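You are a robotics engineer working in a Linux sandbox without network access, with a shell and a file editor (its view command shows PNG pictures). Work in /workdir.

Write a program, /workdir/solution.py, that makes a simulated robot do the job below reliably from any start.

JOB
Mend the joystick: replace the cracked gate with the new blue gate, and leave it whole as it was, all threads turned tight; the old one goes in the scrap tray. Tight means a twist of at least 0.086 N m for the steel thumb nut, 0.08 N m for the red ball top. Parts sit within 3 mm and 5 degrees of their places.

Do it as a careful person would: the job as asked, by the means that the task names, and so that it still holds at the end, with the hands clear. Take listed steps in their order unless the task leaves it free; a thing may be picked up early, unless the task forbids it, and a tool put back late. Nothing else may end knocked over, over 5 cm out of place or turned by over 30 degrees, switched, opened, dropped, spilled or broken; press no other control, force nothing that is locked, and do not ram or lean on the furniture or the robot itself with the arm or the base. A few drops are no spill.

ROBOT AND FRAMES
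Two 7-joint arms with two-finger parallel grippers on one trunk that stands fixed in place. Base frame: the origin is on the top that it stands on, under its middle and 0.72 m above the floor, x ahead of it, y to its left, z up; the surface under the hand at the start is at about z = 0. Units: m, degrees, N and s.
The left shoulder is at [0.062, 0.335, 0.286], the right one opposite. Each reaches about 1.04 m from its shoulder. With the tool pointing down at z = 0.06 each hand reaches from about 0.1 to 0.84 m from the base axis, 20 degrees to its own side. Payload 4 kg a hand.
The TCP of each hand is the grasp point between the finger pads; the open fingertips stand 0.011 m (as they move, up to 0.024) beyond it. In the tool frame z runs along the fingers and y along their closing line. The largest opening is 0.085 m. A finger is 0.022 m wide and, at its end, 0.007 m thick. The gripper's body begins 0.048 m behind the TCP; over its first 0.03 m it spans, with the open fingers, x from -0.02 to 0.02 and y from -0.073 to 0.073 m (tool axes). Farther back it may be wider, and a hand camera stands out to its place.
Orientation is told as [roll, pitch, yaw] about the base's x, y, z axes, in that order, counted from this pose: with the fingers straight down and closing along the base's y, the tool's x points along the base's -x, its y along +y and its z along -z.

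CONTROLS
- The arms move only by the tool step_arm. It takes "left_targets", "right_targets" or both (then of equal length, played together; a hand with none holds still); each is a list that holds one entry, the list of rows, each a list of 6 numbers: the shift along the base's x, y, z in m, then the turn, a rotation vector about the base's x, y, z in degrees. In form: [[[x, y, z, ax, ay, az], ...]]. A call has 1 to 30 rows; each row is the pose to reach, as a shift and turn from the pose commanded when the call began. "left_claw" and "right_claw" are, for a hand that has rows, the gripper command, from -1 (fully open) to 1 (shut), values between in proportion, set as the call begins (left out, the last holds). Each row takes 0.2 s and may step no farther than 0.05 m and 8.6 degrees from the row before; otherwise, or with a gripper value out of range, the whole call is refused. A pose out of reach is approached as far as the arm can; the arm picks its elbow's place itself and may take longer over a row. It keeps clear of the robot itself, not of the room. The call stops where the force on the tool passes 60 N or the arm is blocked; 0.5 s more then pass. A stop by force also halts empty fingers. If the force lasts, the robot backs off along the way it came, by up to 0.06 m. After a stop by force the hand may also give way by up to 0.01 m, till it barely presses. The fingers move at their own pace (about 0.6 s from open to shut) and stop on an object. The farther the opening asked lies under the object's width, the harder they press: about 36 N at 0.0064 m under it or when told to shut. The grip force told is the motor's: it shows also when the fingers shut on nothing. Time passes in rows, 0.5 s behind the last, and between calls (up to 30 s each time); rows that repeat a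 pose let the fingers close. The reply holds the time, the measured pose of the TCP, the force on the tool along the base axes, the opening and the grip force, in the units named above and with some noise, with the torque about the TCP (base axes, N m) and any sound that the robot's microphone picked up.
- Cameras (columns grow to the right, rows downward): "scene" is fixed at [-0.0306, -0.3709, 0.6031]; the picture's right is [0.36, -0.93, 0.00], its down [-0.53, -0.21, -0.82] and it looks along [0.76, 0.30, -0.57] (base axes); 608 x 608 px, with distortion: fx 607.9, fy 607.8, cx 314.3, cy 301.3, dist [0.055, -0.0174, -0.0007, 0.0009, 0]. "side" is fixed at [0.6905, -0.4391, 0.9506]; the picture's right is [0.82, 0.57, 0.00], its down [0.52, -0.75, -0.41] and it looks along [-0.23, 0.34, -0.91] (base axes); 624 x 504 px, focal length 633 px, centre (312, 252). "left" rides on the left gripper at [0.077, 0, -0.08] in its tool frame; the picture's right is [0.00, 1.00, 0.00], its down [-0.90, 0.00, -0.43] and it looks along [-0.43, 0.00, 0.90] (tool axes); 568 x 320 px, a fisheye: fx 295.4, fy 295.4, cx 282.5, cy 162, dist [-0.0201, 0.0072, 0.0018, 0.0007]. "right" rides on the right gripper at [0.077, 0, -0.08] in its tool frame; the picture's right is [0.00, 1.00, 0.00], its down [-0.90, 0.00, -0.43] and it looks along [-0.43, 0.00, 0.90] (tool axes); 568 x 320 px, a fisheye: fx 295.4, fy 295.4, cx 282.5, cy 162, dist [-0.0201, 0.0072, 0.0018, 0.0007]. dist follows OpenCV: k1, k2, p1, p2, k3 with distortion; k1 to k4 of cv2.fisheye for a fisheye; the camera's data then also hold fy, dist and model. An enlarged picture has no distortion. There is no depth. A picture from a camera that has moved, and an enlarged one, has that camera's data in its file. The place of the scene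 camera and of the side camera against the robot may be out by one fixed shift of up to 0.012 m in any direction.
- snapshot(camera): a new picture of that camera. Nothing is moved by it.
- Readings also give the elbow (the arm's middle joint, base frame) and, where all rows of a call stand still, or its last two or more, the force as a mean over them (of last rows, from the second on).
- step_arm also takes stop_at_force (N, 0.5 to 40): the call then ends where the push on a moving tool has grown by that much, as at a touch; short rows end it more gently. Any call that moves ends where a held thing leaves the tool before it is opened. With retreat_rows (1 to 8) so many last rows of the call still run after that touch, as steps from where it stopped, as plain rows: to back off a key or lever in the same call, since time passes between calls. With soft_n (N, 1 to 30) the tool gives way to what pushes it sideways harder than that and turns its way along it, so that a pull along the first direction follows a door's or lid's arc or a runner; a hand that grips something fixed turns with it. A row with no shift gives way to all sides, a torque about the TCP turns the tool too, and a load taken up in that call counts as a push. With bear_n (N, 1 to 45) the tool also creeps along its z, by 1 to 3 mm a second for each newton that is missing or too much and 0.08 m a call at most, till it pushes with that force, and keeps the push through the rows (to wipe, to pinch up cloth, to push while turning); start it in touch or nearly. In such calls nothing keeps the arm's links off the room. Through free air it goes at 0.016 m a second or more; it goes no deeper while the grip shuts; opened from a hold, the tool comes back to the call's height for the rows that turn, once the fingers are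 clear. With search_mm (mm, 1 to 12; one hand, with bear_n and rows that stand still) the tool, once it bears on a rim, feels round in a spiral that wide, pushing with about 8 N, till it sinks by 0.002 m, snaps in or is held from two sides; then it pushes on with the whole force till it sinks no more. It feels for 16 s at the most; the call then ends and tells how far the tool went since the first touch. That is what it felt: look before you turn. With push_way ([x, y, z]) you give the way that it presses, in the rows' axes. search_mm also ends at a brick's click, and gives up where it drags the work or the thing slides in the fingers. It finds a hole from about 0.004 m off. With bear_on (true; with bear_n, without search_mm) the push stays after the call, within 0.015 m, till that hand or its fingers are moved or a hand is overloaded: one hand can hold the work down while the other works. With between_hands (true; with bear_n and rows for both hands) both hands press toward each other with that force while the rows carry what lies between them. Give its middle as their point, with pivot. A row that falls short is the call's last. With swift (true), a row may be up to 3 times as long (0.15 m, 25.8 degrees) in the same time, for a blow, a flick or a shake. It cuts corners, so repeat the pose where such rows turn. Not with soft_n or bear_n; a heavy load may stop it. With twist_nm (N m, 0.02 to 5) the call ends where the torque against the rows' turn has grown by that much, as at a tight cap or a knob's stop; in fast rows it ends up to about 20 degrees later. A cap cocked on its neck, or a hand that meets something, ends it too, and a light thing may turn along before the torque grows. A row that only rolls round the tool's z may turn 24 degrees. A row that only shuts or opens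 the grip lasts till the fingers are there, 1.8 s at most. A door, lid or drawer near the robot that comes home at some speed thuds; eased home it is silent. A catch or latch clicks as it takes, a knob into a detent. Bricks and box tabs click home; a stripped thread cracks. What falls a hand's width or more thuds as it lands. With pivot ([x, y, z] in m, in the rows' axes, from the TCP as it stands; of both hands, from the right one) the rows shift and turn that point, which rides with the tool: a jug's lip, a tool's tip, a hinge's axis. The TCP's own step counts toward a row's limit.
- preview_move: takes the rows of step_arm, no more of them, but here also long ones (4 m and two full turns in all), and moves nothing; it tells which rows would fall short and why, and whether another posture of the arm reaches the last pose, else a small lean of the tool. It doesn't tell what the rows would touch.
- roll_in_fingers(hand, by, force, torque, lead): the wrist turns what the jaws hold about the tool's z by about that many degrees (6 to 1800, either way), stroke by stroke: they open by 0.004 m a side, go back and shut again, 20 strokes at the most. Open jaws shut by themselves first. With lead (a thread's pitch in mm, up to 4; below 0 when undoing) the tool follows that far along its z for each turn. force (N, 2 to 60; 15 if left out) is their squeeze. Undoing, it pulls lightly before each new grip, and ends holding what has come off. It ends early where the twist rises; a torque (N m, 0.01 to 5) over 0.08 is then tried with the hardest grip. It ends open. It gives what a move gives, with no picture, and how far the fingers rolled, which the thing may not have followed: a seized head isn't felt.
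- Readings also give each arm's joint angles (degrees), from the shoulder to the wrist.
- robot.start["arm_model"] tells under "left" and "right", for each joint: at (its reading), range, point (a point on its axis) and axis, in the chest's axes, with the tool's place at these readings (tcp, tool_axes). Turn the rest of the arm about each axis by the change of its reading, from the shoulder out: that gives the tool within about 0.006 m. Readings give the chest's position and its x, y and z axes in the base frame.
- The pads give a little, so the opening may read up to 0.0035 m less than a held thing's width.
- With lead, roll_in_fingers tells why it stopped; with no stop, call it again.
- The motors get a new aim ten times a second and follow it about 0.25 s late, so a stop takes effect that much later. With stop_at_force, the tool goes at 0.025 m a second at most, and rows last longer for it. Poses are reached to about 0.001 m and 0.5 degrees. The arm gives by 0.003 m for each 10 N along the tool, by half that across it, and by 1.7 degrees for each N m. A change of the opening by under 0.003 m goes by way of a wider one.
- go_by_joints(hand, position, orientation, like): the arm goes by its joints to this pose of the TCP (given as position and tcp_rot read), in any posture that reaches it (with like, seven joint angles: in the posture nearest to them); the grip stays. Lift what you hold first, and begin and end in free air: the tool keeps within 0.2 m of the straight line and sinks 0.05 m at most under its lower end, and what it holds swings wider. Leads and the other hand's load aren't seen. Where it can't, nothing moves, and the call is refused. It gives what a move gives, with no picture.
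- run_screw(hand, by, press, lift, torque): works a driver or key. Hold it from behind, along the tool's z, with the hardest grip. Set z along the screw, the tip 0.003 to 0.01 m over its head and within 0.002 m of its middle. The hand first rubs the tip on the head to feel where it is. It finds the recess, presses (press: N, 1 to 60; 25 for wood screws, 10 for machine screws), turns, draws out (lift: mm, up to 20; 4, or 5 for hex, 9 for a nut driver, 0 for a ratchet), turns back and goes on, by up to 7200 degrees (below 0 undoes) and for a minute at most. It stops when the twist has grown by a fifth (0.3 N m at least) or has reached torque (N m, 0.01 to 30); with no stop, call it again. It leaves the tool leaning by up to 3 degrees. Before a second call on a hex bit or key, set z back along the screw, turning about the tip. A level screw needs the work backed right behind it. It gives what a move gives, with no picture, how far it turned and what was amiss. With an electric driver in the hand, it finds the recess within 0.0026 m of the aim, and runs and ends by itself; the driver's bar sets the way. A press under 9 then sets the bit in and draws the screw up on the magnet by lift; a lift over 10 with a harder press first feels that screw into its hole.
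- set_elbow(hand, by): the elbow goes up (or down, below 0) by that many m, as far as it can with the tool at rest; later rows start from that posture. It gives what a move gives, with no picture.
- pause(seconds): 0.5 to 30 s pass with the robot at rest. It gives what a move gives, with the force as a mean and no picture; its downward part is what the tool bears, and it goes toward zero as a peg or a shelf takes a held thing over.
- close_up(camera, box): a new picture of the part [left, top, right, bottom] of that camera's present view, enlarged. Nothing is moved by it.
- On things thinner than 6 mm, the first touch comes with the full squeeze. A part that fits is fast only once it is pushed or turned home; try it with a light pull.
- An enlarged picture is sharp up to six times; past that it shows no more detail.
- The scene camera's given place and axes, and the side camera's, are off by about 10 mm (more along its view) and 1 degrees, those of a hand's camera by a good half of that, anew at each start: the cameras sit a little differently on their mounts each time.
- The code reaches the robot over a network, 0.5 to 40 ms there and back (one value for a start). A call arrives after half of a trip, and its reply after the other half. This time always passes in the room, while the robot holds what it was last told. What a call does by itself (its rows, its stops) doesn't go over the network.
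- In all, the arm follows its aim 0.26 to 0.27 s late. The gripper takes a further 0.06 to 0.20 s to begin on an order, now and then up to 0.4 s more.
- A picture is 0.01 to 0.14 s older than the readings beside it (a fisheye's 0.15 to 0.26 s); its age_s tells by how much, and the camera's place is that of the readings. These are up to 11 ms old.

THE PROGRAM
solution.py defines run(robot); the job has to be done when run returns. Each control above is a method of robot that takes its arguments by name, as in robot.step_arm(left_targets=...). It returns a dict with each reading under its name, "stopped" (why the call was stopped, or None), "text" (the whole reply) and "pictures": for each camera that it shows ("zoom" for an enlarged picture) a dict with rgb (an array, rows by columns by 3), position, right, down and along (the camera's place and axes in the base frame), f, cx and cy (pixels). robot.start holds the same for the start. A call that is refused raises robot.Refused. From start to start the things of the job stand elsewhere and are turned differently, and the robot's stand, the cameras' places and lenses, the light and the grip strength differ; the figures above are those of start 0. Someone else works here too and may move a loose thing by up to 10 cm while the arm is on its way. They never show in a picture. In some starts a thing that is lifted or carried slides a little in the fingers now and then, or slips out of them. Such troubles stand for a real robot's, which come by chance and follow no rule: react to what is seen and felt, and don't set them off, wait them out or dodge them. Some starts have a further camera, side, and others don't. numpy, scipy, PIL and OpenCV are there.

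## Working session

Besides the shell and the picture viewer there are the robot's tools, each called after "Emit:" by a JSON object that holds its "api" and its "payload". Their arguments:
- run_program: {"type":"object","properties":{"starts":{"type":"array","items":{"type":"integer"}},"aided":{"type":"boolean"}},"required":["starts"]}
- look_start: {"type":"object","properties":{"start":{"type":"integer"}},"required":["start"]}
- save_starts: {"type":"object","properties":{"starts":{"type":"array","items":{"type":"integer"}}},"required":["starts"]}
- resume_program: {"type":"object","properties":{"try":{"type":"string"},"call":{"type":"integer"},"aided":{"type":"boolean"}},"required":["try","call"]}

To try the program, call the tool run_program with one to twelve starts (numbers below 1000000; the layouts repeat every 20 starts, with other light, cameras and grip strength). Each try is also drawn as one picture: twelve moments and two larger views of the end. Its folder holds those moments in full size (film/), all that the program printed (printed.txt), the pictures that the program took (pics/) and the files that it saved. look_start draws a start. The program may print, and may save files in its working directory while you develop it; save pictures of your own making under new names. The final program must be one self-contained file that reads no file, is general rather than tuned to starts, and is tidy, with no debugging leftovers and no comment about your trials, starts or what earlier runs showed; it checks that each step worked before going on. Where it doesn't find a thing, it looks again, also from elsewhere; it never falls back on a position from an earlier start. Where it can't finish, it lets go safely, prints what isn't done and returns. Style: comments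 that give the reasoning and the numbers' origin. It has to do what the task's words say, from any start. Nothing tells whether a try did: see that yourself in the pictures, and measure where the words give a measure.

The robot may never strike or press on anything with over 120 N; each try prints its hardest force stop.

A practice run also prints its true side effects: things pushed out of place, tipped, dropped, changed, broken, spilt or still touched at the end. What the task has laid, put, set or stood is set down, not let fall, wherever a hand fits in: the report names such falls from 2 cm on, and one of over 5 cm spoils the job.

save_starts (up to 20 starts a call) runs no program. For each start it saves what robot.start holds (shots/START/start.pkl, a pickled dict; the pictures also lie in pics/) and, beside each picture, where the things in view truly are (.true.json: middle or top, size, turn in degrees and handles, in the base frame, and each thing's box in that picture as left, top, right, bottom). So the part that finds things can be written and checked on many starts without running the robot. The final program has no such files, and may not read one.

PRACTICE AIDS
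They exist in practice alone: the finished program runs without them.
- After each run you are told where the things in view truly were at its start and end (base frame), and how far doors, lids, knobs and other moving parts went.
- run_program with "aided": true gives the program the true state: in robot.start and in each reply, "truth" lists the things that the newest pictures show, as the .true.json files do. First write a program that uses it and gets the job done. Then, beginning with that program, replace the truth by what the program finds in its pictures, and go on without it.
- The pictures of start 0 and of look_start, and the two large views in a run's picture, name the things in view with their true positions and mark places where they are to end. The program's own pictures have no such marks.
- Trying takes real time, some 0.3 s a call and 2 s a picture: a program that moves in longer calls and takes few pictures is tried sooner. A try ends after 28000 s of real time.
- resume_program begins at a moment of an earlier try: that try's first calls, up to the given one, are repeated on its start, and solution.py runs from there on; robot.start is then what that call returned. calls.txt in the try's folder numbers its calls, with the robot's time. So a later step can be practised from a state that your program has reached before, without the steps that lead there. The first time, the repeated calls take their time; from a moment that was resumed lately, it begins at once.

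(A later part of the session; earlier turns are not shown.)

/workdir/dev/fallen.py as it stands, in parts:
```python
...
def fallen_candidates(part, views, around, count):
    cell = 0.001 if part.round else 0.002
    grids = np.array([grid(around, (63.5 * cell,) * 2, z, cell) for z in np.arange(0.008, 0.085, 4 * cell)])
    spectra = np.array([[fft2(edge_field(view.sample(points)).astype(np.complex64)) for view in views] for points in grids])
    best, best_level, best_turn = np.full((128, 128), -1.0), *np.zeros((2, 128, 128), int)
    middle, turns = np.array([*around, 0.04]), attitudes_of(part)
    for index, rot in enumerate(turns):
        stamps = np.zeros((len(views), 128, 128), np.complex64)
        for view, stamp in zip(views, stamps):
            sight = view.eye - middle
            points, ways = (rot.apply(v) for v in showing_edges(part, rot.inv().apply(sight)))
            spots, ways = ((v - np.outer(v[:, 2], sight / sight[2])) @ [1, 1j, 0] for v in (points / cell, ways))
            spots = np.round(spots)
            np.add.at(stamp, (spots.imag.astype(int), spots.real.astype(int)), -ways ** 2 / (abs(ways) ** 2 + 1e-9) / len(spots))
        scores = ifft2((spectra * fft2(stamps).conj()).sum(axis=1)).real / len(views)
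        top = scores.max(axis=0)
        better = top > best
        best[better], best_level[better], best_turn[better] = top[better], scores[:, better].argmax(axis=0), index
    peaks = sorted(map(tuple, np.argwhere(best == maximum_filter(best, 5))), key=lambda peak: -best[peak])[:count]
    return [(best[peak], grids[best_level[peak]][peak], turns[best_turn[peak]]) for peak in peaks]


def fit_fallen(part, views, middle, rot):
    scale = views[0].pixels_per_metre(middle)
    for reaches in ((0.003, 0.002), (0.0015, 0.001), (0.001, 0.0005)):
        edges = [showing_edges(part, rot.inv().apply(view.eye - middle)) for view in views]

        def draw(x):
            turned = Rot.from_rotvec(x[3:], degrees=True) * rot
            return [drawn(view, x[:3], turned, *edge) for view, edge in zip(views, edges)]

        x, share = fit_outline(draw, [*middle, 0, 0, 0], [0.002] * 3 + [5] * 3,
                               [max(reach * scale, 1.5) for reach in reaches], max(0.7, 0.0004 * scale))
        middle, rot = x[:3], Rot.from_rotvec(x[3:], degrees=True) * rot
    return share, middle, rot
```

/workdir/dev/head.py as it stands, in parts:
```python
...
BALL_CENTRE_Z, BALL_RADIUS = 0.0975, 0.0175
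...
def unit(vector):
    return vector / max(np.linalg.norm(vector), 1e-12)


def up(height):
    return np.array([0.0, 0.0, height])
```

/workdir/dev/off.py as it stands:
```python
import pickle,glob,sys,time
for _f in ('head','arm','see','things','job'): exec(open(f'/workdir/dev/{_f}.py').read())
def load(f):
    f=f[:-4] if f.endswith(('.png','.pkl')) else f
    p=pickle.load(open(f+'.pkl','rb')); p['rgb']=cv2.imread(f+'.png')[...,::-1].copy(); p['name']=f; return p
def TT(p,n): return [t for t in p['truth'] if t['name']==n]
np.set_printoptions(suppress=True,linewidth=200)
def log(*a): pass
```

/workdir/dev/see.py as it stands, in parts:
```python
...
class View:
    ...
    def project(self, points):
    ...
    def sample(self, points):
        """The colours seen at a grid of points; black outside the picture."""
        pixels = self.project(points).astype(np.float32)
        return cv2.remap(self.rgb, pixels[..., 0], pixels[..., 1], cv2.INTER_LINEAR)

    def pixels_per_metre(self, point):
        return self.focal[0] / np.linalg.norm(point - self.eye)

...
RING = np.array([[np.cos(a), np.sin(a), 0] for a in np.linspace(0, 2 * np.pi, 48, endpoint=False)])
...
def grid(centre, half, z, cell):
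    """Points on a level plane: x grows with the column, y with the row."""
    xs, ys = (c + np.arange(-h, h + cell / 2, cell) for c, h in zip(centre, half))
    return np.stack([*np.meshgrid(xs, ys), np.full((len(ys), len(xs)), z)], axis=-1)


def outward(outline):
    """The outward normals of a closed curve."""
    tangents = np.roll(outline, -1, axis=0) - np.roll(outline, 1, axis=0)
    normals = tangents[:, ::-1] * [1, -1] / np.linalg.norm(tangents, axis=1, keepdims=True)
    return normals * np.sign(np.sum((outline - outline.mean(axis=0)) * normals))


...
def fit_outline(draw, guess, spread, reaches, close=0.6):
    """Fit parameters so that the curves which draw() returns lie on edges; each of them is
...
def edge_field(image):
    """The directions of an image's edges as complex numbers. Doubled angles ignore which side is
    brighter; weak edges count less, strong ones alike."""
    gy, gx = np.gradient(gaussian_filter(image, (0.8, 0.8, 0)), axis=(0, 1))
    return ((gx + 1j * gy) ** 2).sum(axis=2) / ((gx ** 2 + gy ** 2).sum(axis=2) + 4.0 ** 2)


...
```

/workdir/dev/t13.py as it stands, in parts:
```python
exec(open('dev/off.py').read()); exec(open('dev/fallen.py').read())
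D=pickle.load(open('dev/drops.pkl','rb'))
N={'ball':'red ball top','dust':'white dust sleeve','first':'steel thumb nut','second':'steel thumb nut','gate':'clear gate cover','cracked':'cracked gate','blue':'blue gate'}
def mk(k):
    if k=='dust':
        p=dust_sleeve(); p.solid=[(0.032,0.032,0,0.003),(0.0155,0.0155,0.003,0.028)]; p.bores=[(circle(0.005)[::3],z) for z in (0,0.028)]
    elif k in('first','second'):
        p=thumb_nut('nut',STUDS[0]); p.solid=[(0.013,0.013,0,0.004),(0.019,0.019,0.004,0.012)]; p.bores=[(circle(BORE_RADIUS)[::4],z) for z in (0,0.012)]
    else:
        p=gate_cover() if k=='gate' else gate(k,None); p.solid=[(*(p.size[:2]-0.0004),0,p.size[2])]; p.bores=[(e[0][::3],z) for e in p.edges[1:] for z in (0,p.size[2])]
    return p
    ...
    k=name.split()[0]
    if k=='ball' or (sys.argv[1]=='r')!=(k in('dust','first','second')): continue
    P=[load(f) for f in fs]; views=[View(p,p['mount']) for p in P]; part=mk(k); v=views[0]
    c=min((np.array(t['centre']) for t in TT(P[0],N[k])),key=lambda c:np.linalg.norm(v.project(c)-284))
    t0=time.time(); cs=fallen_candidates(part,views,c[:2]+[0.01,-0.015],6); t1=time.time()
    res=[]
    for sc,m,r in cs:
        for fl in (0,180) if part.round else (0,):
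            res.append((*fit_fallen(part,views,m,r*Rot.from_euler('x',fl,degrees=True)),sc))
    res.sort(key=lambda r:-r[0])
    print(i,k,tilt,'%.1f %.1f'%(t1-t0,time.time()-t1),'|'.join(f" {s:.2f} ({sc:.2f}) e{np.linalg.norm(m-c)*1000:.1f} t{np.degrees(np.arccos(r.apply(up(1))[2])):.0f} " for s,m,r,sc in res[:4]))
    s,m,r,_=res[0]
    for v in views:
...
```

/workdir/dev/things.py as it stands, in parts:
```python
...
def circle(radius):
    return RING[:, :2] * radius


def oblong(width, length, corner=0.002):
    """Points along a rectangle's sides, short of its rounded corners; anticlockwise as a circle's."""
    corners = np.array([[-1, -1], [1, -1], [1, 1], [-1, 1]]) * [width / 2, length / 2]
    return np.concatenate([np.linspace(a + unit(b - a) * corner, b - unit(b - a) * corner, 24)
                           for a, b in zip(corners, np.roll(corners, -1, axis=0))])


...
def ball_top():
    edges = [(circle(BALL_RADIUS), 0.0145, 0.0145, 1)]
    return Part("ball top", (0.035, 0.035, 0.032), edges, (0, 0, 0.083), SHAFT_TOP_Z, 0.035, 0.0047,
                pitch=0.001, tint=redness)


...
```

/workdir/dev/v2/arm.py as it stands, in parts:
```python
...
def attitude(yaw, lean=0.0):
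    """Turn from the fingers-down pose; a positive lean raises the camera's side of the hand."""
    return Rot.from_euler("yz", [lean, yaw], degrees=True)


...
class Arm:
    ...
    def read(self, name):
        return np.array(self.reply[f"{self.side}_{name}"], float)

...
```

View /tmp/m.png

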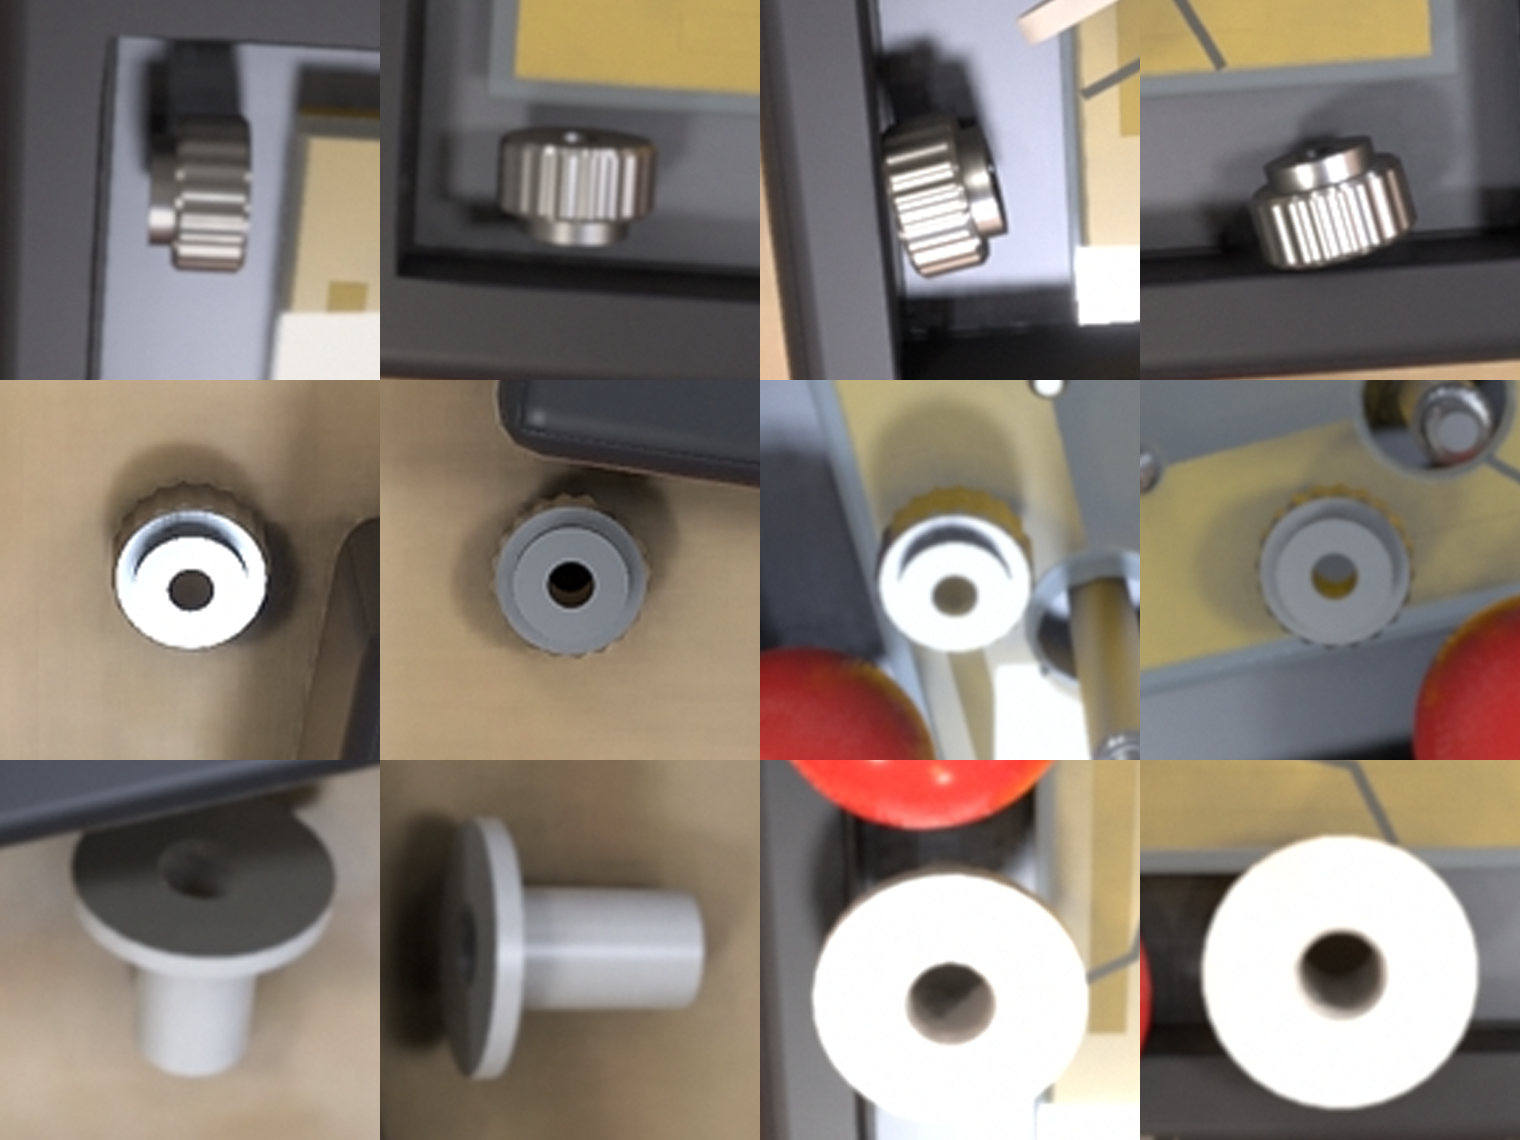

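```bash
cd /workdir && python3 - <<'E'
p='dev/fallen.py'; s=open(p).read()
s=s.replace("/ len(spots))","/ np.sqrt(len(spots)))")
s=s.replace("    return share, middle, rot\n","    return share, middle, rot, sum(len(edge[0]) for edge in edges) / len(views)\n")
s=s.replace("max(0.7, 0.0004 * scale))","max(0.7, 0.0005 * scale))")
open(p,'w').write(s)
p='dev/t13.py'; s=open(p).read()
s=s.replace("[(0.013,0.013,0,0.004),(0.019,0.019,0.004,0.012)]","[(0.013,0.013,0,0.003),(0.0189,0.0189,0.003,0.012)]").replace("(0.0155,0.0155,0.003","(0.015,0.015,0.003")
s=s.replace("    res.sort(key=lambda r:-r[0])\n","""    tw=[np.array(t['centre']) for t in TT(P[0],N[k]) if np.linalg.norm(t['centre']-c)>0.005]
    res=[r for r in res if all(np.linalg.norm((r[1]-t)[:2])>0.012 for t in tw)]
    res.sort(key=lambda r:-(r[0]-0.3)*r[3])
""").replace("for s,m,r,sc in res[:4]","for s,m,r,n,sc in res[:4]").replace("({sc:.2f})","({sc:.1f} n{n:.0f})").replace("s,m,r,_=res[0]","s,m,r,*_=res[0]")
open(p,'w').write(s)
E
python3 dev/t13.py r
```

```text
2 dust 180 3.7 0.8  0.79 (7.1 n66) e3.1 t170 | 0.58 (5.1 n100) e52.3 t95 | 0.74 (7.2 n62) e1.7 t177 | 0.46 (5.1 n127) e53.4 t95 
3 first 41 5.2 0.7  0.59 (6.4 n92) e39.8 t105 | 0.56 (6.1 n90) e38.1 t105 | 0.65 (5.9 n63) e4.1 t7 | 0.50 (5.9 n106) e6.8 t176 
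6 dust 107 5.1 0.7  0.77 (5.9 n94) e0.9 t106 | 0.41 (4.3 n131) e73.4 t9 | 0.40 (5.9 n124) e5.6 t87 | 0.36 (4.3 n100) e69.7 t98 
7 first 0 3.7 0.6  0.72 (6.1 n86) e36.1 t108 | 0.70 (6.7 n62) e3.7 t23 | 0.53 (6.2 n98) e73.6 t83 | 0.52 (6.0 n82) e35.4 t107 
8 second 180 5.0 0.8  0.73 (7.8 n105) e0.8 t179 | 0.69 (6.6 n110) e51.8 t110 | 0.81 (7.8 n62) e2.5 t5 | 0.57 (6.6 n110) e52.8 t68 
11 dust 80 5.1 0.8  0.52 (5.6 n112) e64.5 t93 | 0.49 (5.8 n114) e68.0 t95 | 0.49 (5.5 n112) e64.1 t84 | 0.48 (5.8 n112) e62.4 t84 
12 second 90 5.0 0.8  0.61 (5.5 n103) e6.1 t154 | 0.59 (5.3 n100) e8.6 t131 | 0.53 (5.1 n110) e64.8 t113 | 0.63 (5.3 n75) e13.1 t59 
14 dust 107 3.5 0.6  0.78 (6.1 n111) e0.7 t107 | 0.57 (6.1 n123) e11.5 t60 | 0.41 (5.5 n100) e86.1 t88 | 0.43 (5.6 n66) e25.3 t152 
15 first 21 3.0 0.5  0.68 (5.4 n116) e35.4 t80 | 0.62 (5.3 n89) e36.3 t107 | 0.61 (5.2 n88) e61.0 t70 | 0.55 (5.3 n92) e53.2 t66 
16 second 0 3.4 0.5  0.93 (6.9 n62) e0.7 t2 | 0.59 (5.8 n95) e57.2 t113 | 0.59 (5.8 n95) e56.2 t113 | 0.58 (5.8 n84) e65.7 t66 
18 dust 0 4.4 0.7  0.80 (8.1 n128) e0.6 t0 | 0.48 (6.4 n131) e5.3 t26 | 0.48 (5.2 n126) e48.9 t37 | 0.40 (5.7 n128) e93.8 t11 
19 second 180 4.8 0.6  0.59 (5.4 n88) e59.4 t79 | 0.66 (7.7 n64) e2.7 t22 | 0.51 (5.3 n107) e79.7 t88 | 0.51 (5.3 n104) e76.2 t88 
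25 dust 107 4.6 0.9  0.80 (5.9 n106) e0.6 t105 | 0.64 (6.0 n101) e10.6 t106 | 0.50 (6.0 n138) e16.0 t82 | 0.53 (5.9 n106) e1.2 t85 
26 second 90 4.7 0.7  0.73 (7.7 n108) e41.0 t105 | 0.74 (7.4 n101) e32.9 t107 | 0.72 (7.9 n100) e38.2 t106 | 0.55 (8.0 n98) e40.6 t106 
28 dust 107 5.5 0.8  0.75 (6.3 n110) e1.0 t107 | 0.58 (5.1 n102) e52.9 t73 | 0.48 (6.3 n124) e3.2 t67 | 0.42 (5.3 n116) e101.2 t100 
29 first 21 4.3 0.9  0.54 (4.8 n88) e27.1 t95 | 0.63 (6.9 n63) e3.2 t11 | 0.45 (4.8 n98) e50.4 t80 | 0.42 (4.8 n117) e47.9 t113 
30 second 90 5.4 0.9  0.67 (5.4 n90) e42.3 t103 | 0.60 (5.2 n85) e53.6 t71 | 0.50 (6.1 n114) e2.0 t167 | 0.52 (5.2 n98) e48.1 t83 
```

```bash
cd /workdir && cat > dev/fallen.py <<'E'
# --------------------------------------------------------------------------- fallen parts

def directions(count):
    """So many unit vectors, spread evenly by the golden angle."""
    z, turn = np.linspace(1, -1, count), np.arange(count) * np.pi * (3 - np.sqrt(5))
    return np.column_stack([np.sqrt(1 - z * z) * np.cos(turn), np.sqrt(1 - z * z) * np.sin(turn), z])


def standing_along(axis):
    """The least turn that brings a part's own axis to this direction."""
    return Rot.from_rotvec(unit(np.cross(up(1), axis) + [1e-9, 0, 0]) * np.arccos(np.clip(axis[2], -1, 1)))

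OPT=dict(steep=0.25,stripes=1,pw=0.3)
def showing_edges(part, eye):
    """Points on the edges that show from a place, and their directions, all in the part's frame."""
    sight = unit(eye)
    rings, uprights = list(part.bores), []
    for width, length, low, high in part.solid:
        outline = circle(width / 2)[::2] if part.round else oblong(width, length)[1::3]
        rings += [(outline, low), (outline, high)]
        if part.round:
            limb = unit(eye[1::-1] * [1, -1]) * width / 2
            uprights += [[*(side * limb), z] for side in (1, -1) for z in np.arange(low + 0.001, high, 0.0015)]
            if OPT['stripes'] and part.pitch and low > 0 and abs(sight[2]) < 0.6:
                uprights += [[*(s * limb + unit(eye[:2]) * np.sqrt(1 - s * s) * width / 2), z] for s in (-0.6, -0.3, 0, 0.3, 0.6) for z in np.arange(low + 0.0015, high, 0.003)]
    points = np.concatenate([np.insert(outline, 2, z, axis=1) for outline, z in rings] + [np.reshape(uprights, (-1, 3))])
    ways = np.concatenate([np.insert(outward(outline)[:, ::-1] * [1, -1], 2, 0, axis=1) for outline, _ in rings]
                          + [np.tile(up(1), (len(uprights), 1))])
    x, y, z = np.moveaxis(points[:, None] + np.outer(np.arange(0.001, 0.03, 0.001), sight), 2, 0)
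    hidden = np.linalg.norm(np.cross(ways, sight), axis=1) < 0.4
    for width, length, low, high in part.solid:
        depth = width / 2 - np.hypot(x, y) if part.round else np.minimum(width / 2 - abs(x), length / 2 - abs(y))
        hidden |= ((depth > 0.0002) & (z > low + 0.00002) & (z < high - 0.00002)).any(axis=1)
    return points[~hidden] - up(part.size[2] / 2), ways[~hidden]


def drawn(view, middle, rot, points, ways):
    pixels = view.project(middle + rot.apply(points))
    ahead = view.project(middle + rot.apply(points + 0.0001 * ways)) - pixels
    return view.rgb, pixels, ahead[:, ::-1] * [1, -1] / (np.linalg.norm(ahead, axis=1, keepdims=True) + 1e-9)


def balanced(doubled):
    weights = 1 / np.outer(doubled, doubled.conj()).real.clip(0).sum(axis=1)
    return weights / weights.sum()


def attitudes_of(part):
    if part.round:
        return [standing_along(axis) for axis in directions(240)]
    slants = [(0, 0)] + [slant for a in (-55, -40, -25, -12, 12, 25, 40, 55) for slant in ((a, 0), (0, a))]
    slants += list(itertools.product((-15, 15), repeat=2))
    return [attitude(yaw) * Rot.from_euler("yx", slant, degrees=True) for yaw in range(0, 180, 4) for slant in slants]


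def fallen_candidates(part, views, around, count):
    cell = 0.001 if part.round else 0.002
    grids = np.array([grid(around, (63.5 * cell,) * 2, z, cell) for z in np.arange(0.008, 0.085, 4 * cell)])
    spectra = np.array([[fft2(edge_field(view.sample(points)).astype(np.complex64)) for view in views] for points in grids])
    middle, found = np.array([*around, 0.04]), []
    for rot in attitudes_of(part):
        stamps = np.zeros((len(views), 128, 128), np.complex64)
        for view, stamp in zip(views, stamps):
            sight = view.eye - middle
            points, ways = (rot.apply(v) for v in showing_edges(part, rot.inv().apply(sight)))
            spots, ways = ((v - np.outer(v[:, 2], sight / sight[2])) @ [1, 1j, 0] for v in (points / cell, ways))
            spots, doubled = np.round(spots), -(ways / abs(ways)) ** 2
            np.add.at(stamp, (spots.imag.astype(int), spots.real.astype(int)), doubled * balanced(doubled) * len(spots) ** OPT['pw'])
        scores = ifft2((spectra * fft2(stamps).conj()).sum(axis=1)).real / len(views)
        for _ in range(2):
            level, row, column = np.unravel_index(scores.argmax(), scores.shape)
            found.append((scores[level, row, column], grids[level, row, column], rot))
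            scores[:, max(row - 10, 0):row + 10, max(column - 10, 0):column + 10] = 0
    kept = []
    for score, at, rot in sorted(found, key=lambda f: -f[0]):
        near = [r for _, a, r in kept if np.linalg.norm((a - at)[:2]) < 0.012]
        if len(near) < 5 and all((r.inv() * rot).apply(up(1))[2] < (0.9 if part.round else 0.99) for r in near):
            kept.append((score, at, rot))
            if len(kept) == count: break
    return kept


def fit_fallen(part, views, middle, rot):
    scale = views[0].pixels_per_metre(middle)
    for reaches in ((0.002, 0.0015), (0.0015, 0.001), (0.001, 0.0005)):
        edges = [showing_edges(part, rot.inv().apply(view.eye - middle)) for view in views]

        def draw(x):
            turned = Rot.from_rotvec(x[3:], degrees=True) * rot
            return [drawn(view, x[:3], turned, *edge) for view, edge in zip(views, edges)]

        x, share = fit_outline(draw, [*middle, 0, 0, 0], [0.002] * 3 + [5] * 3,
                               [max(reach * scale / (1 if part.round else 0.6), 1.5) for reach in reaches], max(0.7, 0.0005 * scale))
        middle, rot = x[:3], Rot.from_rotvec(x[3:], degrees=True) * rot
    total = 0
    for view, edge in zip(views, edges):
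        image, pixels, normals = drawn(view, middle, rot, *edge)
        doubled = (normals @ [1, 1j]) ** 2
        if not hasattr(view,'field'): view.field = edge_field(cv2.GaussianBlur(view.rgb,(0,0),0.8)*2).astype(np.complex64)
        px = np.clip(np.round(pixels).astype(int), 0, len(view.field) - 1)
        total += (view.field[px[:, 1], px[:, 0]] * doubled.conj()).real @ balanced(doubled) / len(views)
    return total, middle, rot, sum(len(edge[0]) for edge in edges) / len(views), share
E
python3 - <<'E'
p='/workdir/dev/t13.py'; s=open(p).read()
s=s.replace("[0.01,-0.015],6)","[0.01,-0.015],20)").replace("for fl in (0,180) if part.round else (0,):","for fl in (0,):")
s=s.replace("-(r[0]-0.3)*r[3]","-r[0]*r[3]**OPT['pw']").replace("for s,m,r,n,sc in res[:4]","for s,m,r,n,sh,sc in res[:4]").replace("({sc:.1f} n{n:.0f})","({sc:.1f} n{n:.0f} {sh:.2f})")
open(p,'w').write(s)
E
python3 dev/t13.py r
```

```text
2 dust 180 5.7 1.2  0.92 (2.6 n62 0.79) e2.8 t171 | 0.93 (3.0 n58 0.74) e1.7 t177 | 0.85 (2.1 n58 0.69) e5.7 t161 | 0.81 (2.8 n58 0.69) e7.5 t153 
3 first 41 4.7 1.8  0.62 (2.1 n56 0.84) e1.3 t38 | 0.56 (2.2 n56 0.73) e4.9 t11 | 0.52 (2.1 n62 0.76) e5.1 t13 | 0.50 (2.3 n52 0.68) e3.9 t6 
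6 dust 107 5.7 1.3  0.56 (2.5 n86 0.36) e5.0 t98 | 0.47 (2.0 n90 0.44) e70.9 t85 | 0.43 (1.7 n98 0.44) e53.3 t92 | 0.41 (1.6 n110 0.41) e5.6 t87 
7 first 0 5.0 1.1  0.83 (2.8 n58 0.72) e3.5 t24 | 0.82 (2.7 n56 0.82) e1.0 t1 | 0.80 (2.7 n60 0.74) e0.9 t12 | 0.78 (2.5 n59 0.75) e0.8 t12 
8 second 180 5.3 1.6  0.70 (3.0 n101 0.70) e0.7 t177 | 0.79 (2.6 n56 0.82) e2.9 t3 | 0.76 (2.7 n56 0.78) e2.2 t8 | 0.64 (2.5 n88 0.60) e2.7 t159 
11 dust 80 5.2 1.7  0.75 (2.1 n91 0.82) e0.3 t80 | 0.50 (1.7 n90 0.57) e7.3 t113 | 0.44 (1.6 n110 0.55) e2.9 t89 | 0.44 (1.5 n106 0.62) e4.7 t64 
12 second 90 4.8 1.8  0.60 (1.9 n88 0.68) e4.9 t95 | 0.45 (1.6 n90 0.65) e10.1 t103 | 0.44 (1.5 n56 0.54) e59.4 t11 | 0.36 (2.0 n108 0.67) e10.7 t142 
14 dust 107 5.2 1.2  0.79 (2.4 n91 0.77) e0.7 t107 | 0.49 (2.0 n98 0.63) e3.4 t91 | 0.41 (1.8 n94 0.50) e40.2 t75 | 0.38 (2.0 n110 0.55) e11.6 t64 
15 first 21 4.3 1.5  0.83 (2.7 n65 0.85) e0.7 t22 | 0.65 (2.4 n58 0.64) e3.4 t11 | 0.41 (2.6 n100 0.41) e4.9 t163 | 0.38 (2.5 n104 0.38) e5.4 t158 
16 second 0 5.3 1.3  0.89 (2.9 n56 0.94) e1.0 t8 | 0.87 (2.5 n56 0.89) e0.8 t1 | 0.82 (2.7 n58 0.76) e2.3 t23 | 0.46 (2.5 n102 0.46) e3.8 t168 
18 dust 0 3.9 1.3  0.89 (3.0 n91 0.82) e0.8 t1 | 0.77 (2.5 n58 0.71) e24.1 t175 | 0.66 (2.2 n62 0.58) e23.9 t164 | 0.61 (2.3 n58 0.53) e23.5 t153 
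19 second 180 3.2 1.1  0.74 (3.0 n106 0.59) e1.2 t171 | 0.73 (2.4 n103 0.59) e1.3 t172 | 0.86 (2.6 n60 0.63) e2.2 t11 | 0.80 (2.8 n58 0.61) e2.6 t22 
25 dust 107 3.7 1.1  0.76 (2.2 n81 0.81) e0.9 t107 | 0.42 (1.8 n108 0.60) e46.3 t68 | 0.43 (1.7 n82 0.49) e39.7 t98 | 0.35 (2.2 n123 0.49) e12.2 t54 
26 second 90 5.3 1.6  0.62 (1.9 n78 0.83) e2.0 t93 | 0.50 (2.0 n96 0.53) e27.9 t159 | 0.44 (2.0 n104 0.58) e25.3 t145 | 0.44 (2.0 n65 0.63) e23.7 t44 
28 dust 107 5.4 1.3  0.67 (2.6 n88 0.68) e1.6 t113 | 0.47 (1.9 n93 0.52) e4.4 t94 | 0.40 (1.6 n95 0.45) e47.3 t75 | 0.38 (1.8 n94 0.46) e15.9 t95 
29 first 21 4.1 1.3  0.87 (2.8 n64 0.85) e1.2 t23 | 0.64 (2.5 n58 0.60) e3.1 t11 | 0.44 (2.6 n102 0.42) e2.9 t169 | 0.35 (2.5 n101 0.33) e6.6 t148 
30 second 90 4.1 1.6  0.47 (2.2 n102 0.57) e2.4 t168 | 0.43 (1.4 n94 0.47) e31.5 t101 | 0.44 (1.5 n64 0.52) e33.4 t53 | 0.38 (2.0 n96 0.55) e5.8 t142 
```

```bash
cd /workdir && python3 - <<'E'
p='dev/fallen.py'; s=open(p).read()
s=s[:s.index('def fit_fallen')]
a=s.index('def drawn'); b=s.index('def balanced')
s=s[:a]+'''def drawn(view, middle, rot, points, ways):
    return 0,view.project(middle + rot.apply(points))


'''+s[b:]
s+='''def fit_fallen(part, views, middle, rot):
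    rng, spread = np.random.default_rng(0), np.array([0.0012, 0.0012, 0.002, 8, 8, 8 if part.round else 2])
    if not part.round: spread*=[1.5,1.5,2,0.6,0.6,1]
    x, cov = np.zeros(6), np.diag(spread ** 2)
    for _ in range(OPT.get('it',12)):
        trials = rng.multivariate_normal(np.zeros(6), cov, 150); trials[0]=0
        turns = (Rot.from_rotvec(trials[:, 3:], degrees=True) * rot).as_matrix().transpose(0, 2, 1)
        scores = 0
        for view in views:
            if not hasattr(view,'field'):
                f = edge_field(cv2.GaussianBlur(view.rgb,(0,0),OPT.get('bl',0.8))*OPT.get('gain',1.5)); view.field=np.dstack([f.real,f.imag]).astype(np.float32)
            points, ways = showing_edges(part, rot.inv().apply(view.eye - middle))
            pixels, ahead = (view.project(middle + trials[:, None, :3] + p @ turns) for p in (points, points + 0.0001 * ways))
            along = (ahead - pixels) @ [1, 1j]
            doubled = -(along / abs(along)) ** 2
            field = cv2.remap(view.field, *np.moveaxis(pixels.astype(np.float32), 2, 0), cv2.INTER_LINEAR) @ [1, 1j]
            scores += (field * doubled.conj()).real @ balanced(doubled[0]) / len(views)
        elite = trials[np.argsort(-scores)[:15]]
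        step = elite.mean(axis=0)
        cov = 0.4 * cov + 0.6 * elite.T @ elite / len(elite)
        middle, rot = middle + step[:3], Rot.from_rotvec(step[3:], degrees=True) * rot
    return scores.max(), middle, rot, np.mean([len(showing_edges(part, rot.inv().apply(view.eye - middle))[0]) for view in views]), 0
'''
open(p,'w').write(s)
E
python3 dev/t13.py r | cut -c1-150
```

```text
2 dust 180 4.3 3.6  0.94 (3.0 n59 0.00) e1.2 t179 | 0.92 (2.6 n62 0.00) e1.3 t177 | 0.85 (2.1 n58 0.00) e5.8 t160 | 0.83 (2.8 n58 0.00) e7.3 t154 
3 first 41 4.0 3.0  0.70 (2.3 n56 0.00) e2.0 t26 | 0.69 (2.1 n57 0.00) e2.2 t27 | 0.63 (2.2 n56 0.00) e4.2 t9 | 0.63 (2.1 n55 0.00) e4.3 t11 
6 dust 107 4.1 3.8  0.72 (2.5 n84 0.00) e1.6 t105 | 0.53 (2.0 n91 0.00) e70.7 t85 | 0.51 (1.4 n98 0.00) e56.7 t97 | 0.51 (1.7 n92 0.00) e52.7 t96 
7 first 0 4.3 3.8  0.86 (2.7 n56 0.00) e0.9 t4 | 0.86 (2.7 n56 0.00) e0.9 t4 | 0.83 (2.8 n56 0.00) e3.2 t23 | 0.83 (2.5 n56 0.00) e3.2 t22 
8 second 180 4.7 4.7  0.75 (3.0 n96 0.00) e1.2 t178 | 0.75 (2.5 n96 0.00) e1.2 t179 | 0.75 (2.5 n96 0.00) e1.3 t178 | 0.80 (2.6 n56 0.00) e1.5 t7 
11 dust 80 4.6 5.1  0.76 (2.1 n92 0.00) e0.7 t80 | 0.52 (1.5 n100 0.00) e4.8 t66 | 0.48 (1.6 n111 0.00) e3.8 t90 | 0.49 (1.7 n93 0.00) e7.4 t114 
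12 second 90 4.9 4.2  0.58 (1.9 n82 0.00) e4.3 t90 | 0.45 (2.0 n104 0.00) e3.6 t156 | 0.48 (1.6 n80 0.00) e9.9 t95 | 0.45 (1.5 n76 0.00) e60.1 t57 
14 dust 107 5.5 4.2  0.80 (2.4 n91 0.00) e0.8 t107 | 0.57 (2.0 n94 0.00) e2.6 t94 | 0.56 (2.0 n65 0.00) e28.7 t152 | 0.47 (2.0 n98 0.00) e9.4 t75 
15 first 21 5.4 3.3  0.85 (2.7 n59 0.00) e1.0 t21 | 0.80 (2.4 n56 0.00) e2.2 t10 | 0.47 (2.3 n103 0.00) e2.8 t169 | 0.47 (2.6 n97 0.00) e4.2 t177 
16 second 0 3.8 3.4  0.89 (2.5 n57 0.00) e1.2 t7 | 0.89 (2.9 n56 0.00) e1.1 t7 | 0.84 (2.7 n50 0.00) e1.8 t20 | 0.49 (2.5 n100 0.00) e3.2 t174 
18 dust 0 5.0 3.4  0.89 (3.0 n90 0.00) e0.6 t1 | 0.80 (1.8 n108 0.00) e1.5 t3 | 0.78 (2.5 n62 0.00) e24.2 t177 | 0.78 (1.8 n62 0.00) e24.8 t176 
19 second 180 4.6 4.9  0.74 (2.7 n104 0.00) e2.1 t173 | 0.74 (2.4 n103 0.00) e1.9 t173 | 0.74 (1.3 n94 0.00) e1.6 t173 | 0.85 (2.6 n60 0.00) e2.2 t9 
25 dust 107 5.3 4.6  0.78 (2.2 n80 0.00) e0.6 t107 | 0.49 (2.2 n98 0.00) e18.6 t79 | 0.49 (1.7 n82 0.00) e39.8 t91 | 0.45 (1.7 n99 0.00) e20.0 t91 
26 second 90 5.7 4.6  0.67 (1.9 n78 0.00) e1.3 t92 | 0.54 (2.2 n96 0.00) e27.0 t157 | 0.51 (2.0 n97 0.00) e28.7 t160 | 0.51 (2.0 n96 0.00) e28.5 t159 
28 dust 107 5.3 5.4  0.79 (2.6 n96 0.00) e0.8 t107 | 0.58 (1.9 n92 0.00) e2.8 t95 | 0.46 (1.6 n112 0.00) e1.9 t68 | 0.47 (1.8 n90 0.00) e15.4 t99 
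29 first 21 5.4 4.5  0.89 (2.8 n65 0.00) e1.3 t22 | 0.89 (2.5 n65 0.00) e1.3 t23 | 0.48 (2.6 n99 0.00) e2.6 t175 | 0.49 (2.5 n96 0.00) e2.7 t167 
30 second 90 4.7 4.2  0.54 (2.2 n98 0.00) e5.4 t175 | 0.51 (1.9 n101 0.00) e6.1 t174 | 0.49 (2.0 n88 0.00) e1.7 t170 | 0.47 (2.0 n92 0.00) e5.0 t158 
```

```bash
cd /workdir && python3 dev/t13.py p | cut -c1-150
```

```text
4 blue 15 11.4 4.8  0.88 (2.9 n80 0.00) e2.0 t16 | 0.88 (2.7 n80 0.00) e2.1 t16 | 0.88 (2.8 n80 0.00) e2.0 t16 | 0.88 (2.6 n80 0.00) e2.0 t16 
9 blue 165 11.6 4.8  0.87 (2.8 n80 0.00) e1.0 t14 | 0.87 (2.8 n80 0.00) e0.9 t14 | 0.87 (2.9 n80 0.00) e1.0 t14 | 0.87 (2.7 n80 0.00) e0.9 t14 
20 blue 5 14.2 3.3  0.89 (3.1 n80 0.00) e0.7 t2 | 0.89 (2.9 n80 0.00) e0.7 t2 | 0.89 (3.1 n80 0.00) e0.7 t2 | 0.88 (3.1 n80 0.00) e1.0 t7 
21 blue 180 14.5 4.0  0.91 (3.2 n80 0.00) e0.4 t2 | 0.91 (3.3 n80 0.00) e0.4 t2 | 0.91 (2.8 n80 0.00) e0.4 t2 | 0.91 (3.2 n80 0.00) e0.4 t2 
22 blue 177 13.0 3.5  0.89 (2.9 n80 0.00) e0.8 t2 | 0.89 (3.0 n80 0.00) e0.9 t2 | 0.89 (2.9 n80 0.00) e0.8 t2 | 0.89 (2.7 n80 0.00) e0.9 t2 
23 blue 173 10.7 3.1  0.89 (3.2 n80 0.00) e1.0 t6 | 0.89 (3.1 n80 0.00) e1.0 t6 | 0.89 (2.9 n80 0.00) e0.9 t6 | 0.89 (2.9 n80 0.00) e0.9 t6 
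31 gate 15 10.3 2.7  0.83 (2.3 n80 0.00) e1.1 t14 | 0.83 (2.6 n80 0.00) e1.1 t14 | 0.83 (2.4 n80 0.00) e1.1 t14 | 0.83 (2.4 n80 0.00) e1.2 t14 
32 cracked 15 9.9 2.6  0.91 (2.9 n80 0.00) e1.1 t17 | 0.91 (2.6 n80 0.00) e1.1 t17 | 0.91 (2.9 n80 0.00) e1.1 t17 | 0.91 (2.6 n80 0.00) e1.1 t17 
33 blue 0 8.7 2.4  0.89 (2.7 n80 0.00) e1.0 t0 | 0.89 (3.0 n80 0.00) e1.0 t0 | 0.89 (3.1 n80 0.00) e1.0 t0 | 0.89 (3.2 n80 0.00) e1.0 t0 
```

View /tmp/m.png

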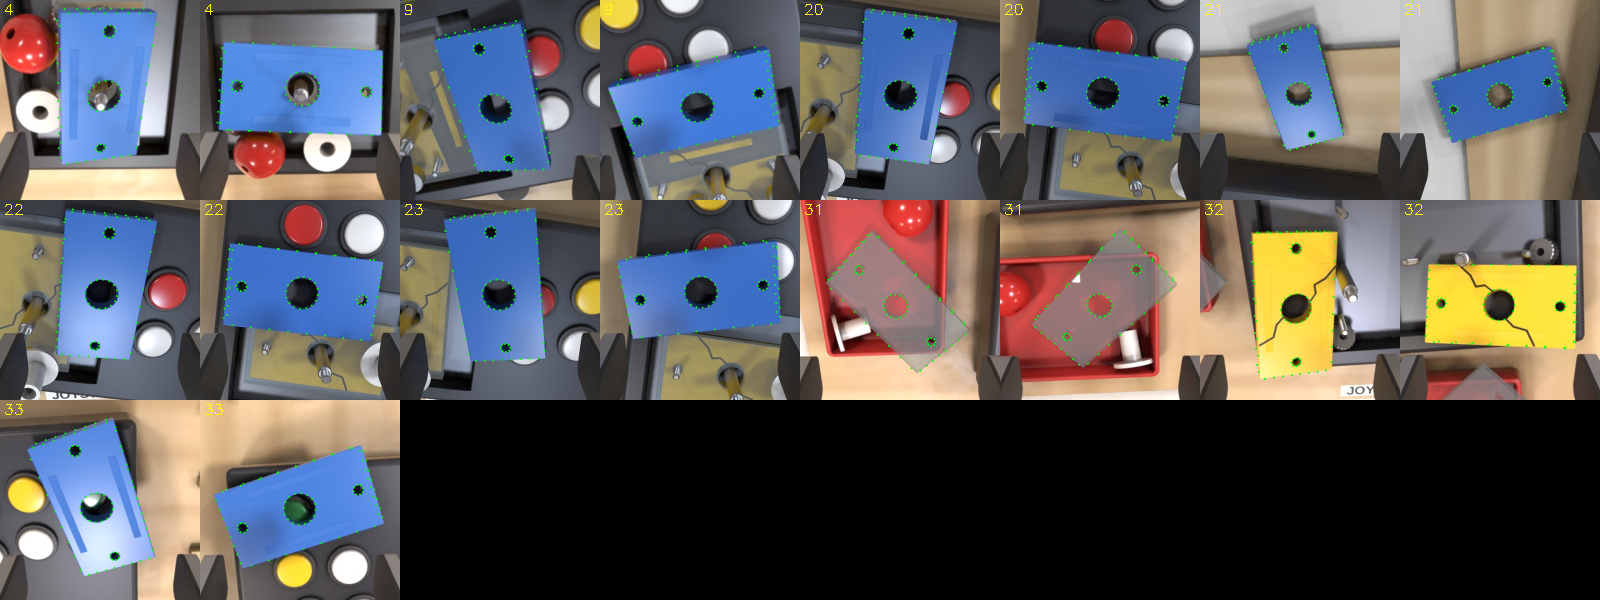

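```bash
cd /workdir && python3 - <<'E'
p='dev/fallen.py'; s=open(p).read()
s=s.replace('''    sight = unit(eye)
''','''    sight = unit(eye)
    if part.name=='ball top':
        centre=up(0.0145); share=BALL_RADIUS/np.linalg.norm(eye)
        limb=standing_along(sight).apply(RING*np.sqrt(1-share**2)+up(share))*BALL_RADIUS
        limb=limb[limb[:,2]>-0.0145]
        rim=RING[::2]*0.0098-centre
        rim=rim[(rim@sight>BALL_RADIUS*share)!=(sight[2]<0)]
        bore=(RING[::4]*0.003-centre)[:12*(sight[2]<-0.25)]
        flat=np.concatenate([rim,bore])
        ways=np.concatenate([np.cross(limb,sight),np.cross(flat,up(1))])
        return np.concatenate([limb,flat]),ways/np.linalg.norm(ways,axis=1,keepdims=True)
''')
open(p,'w').write(s)
p='dev/t13.py'; s=open(p).read()
s=s.replace("    if k=='dust':\n","    if k=='ball': return ball_top()\n    if k=='dust':\n")
s=s.replace("if k=='ball' or (sys.argv[1]=='r')!=(k in('dust','first','second')): continue","if sys.argv[1]!=('b' if k=='ball' else 'r' if k in('dust','first','second') else 'p'): continue")
s=s.replace("e{np","z{m[2]*1000:.1f} e{np")
open(p,'w').write(s)
E
python3 dev/t13.py b | cut -c1-190
```

```text
0 ball 130 5.9 2.9  0.87 (2.6 n49 0.00) z24.1 e1.4 t73 | 0.88 (2.6 n48 0.00) z24.3 e1.6 t60 | 0.86 (2.6 n50 0.00) z23.9 e1.4 t92 | 0.87 (2.6 n48 0.00) z24.2 e1.5 t68 
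1 ball 128 5.2 2.3  0.96 (3.0 n48 0.00) z64.2 e0.6 t29 | 0.96 (3.0 n48 0.00) z64.1 e0.6 t31 | 0.96 (3.0 n48 0.00) z64.4 e0.7 t35 | 0.96 (3.0 n48 0.00) z64.3 e0.7 t31 
5 ball 132 5.2 3.4  0.94 (2.9 n60 0.00) z64.6 e1.2 t131 | 0.94 (2.9 n47 0.00) z63.8 e1.0 t63 | 0.91 (2.9 n50 0.00) z63.9 e1.0 t84 | 0.88 (2.9 n55 0.00) z63.9 e1.1 t101 
10 ball 17 5.5 2.8  0.95 (3.0 n48 0.00) z63.8 e1.3 t67 | 0.95 (3.0 n48 0.00) z63.9 e1.3 t43 | 0.95 (3.0 n48 0.00) z64.0 e1.1 t26 | 0.95 (3.0 n48 0.00) z64.1 e1.1 t12 
13 ball 79 5.1 1.4  0.95 (2.9 n48 0.00) z63.6 e1.3 t65 | 0.95 (2.8 n48 0.00) z63.8 e1.3 t79 | 0.93 (2.8 n48 0.00) z65.2 e1.8 t68 | 0.85 (2.8 n60 0.00) z64.9 e1.4 t129 
17 ball 0 4.0 1.6  0.93 (2.9 n48 0.00) z64.3 e2.8 t77 | 0.93 (2.9 n48 0.00) z64.2 e2.9 t51 | 0.93 (2.9 n48 0.00) z64.2 e2.8 t55 | 0.93 (2.9 n48 0.00) z64.3 e2.7 t70 
24 ball 54 4.1 1.2  0.94 (2.9 n56 0.00) z63.3 e0.7 t83 | 0.93 (2.9 n54 0.00) z63.6 e1.0 t99 | 0.96 (2.9 n48 0.00) z63.6 e0.8 t23 | 0.95 (2.9 n48 0.00) z63.1 e0.5 t67 
27 ball 104 4.0 1.9  0.89 (2.6 n50 0.00) z28.0 e2.0 t106 | 0.84 (2.5 n48 0.00) z28.2 e1.7 t37 | 0.84 (2.5 n48 0.00) z27.9 e1.5 t66 | 0.83 (2.6 n48 0.00) z27.4 e1.3 t56 
```

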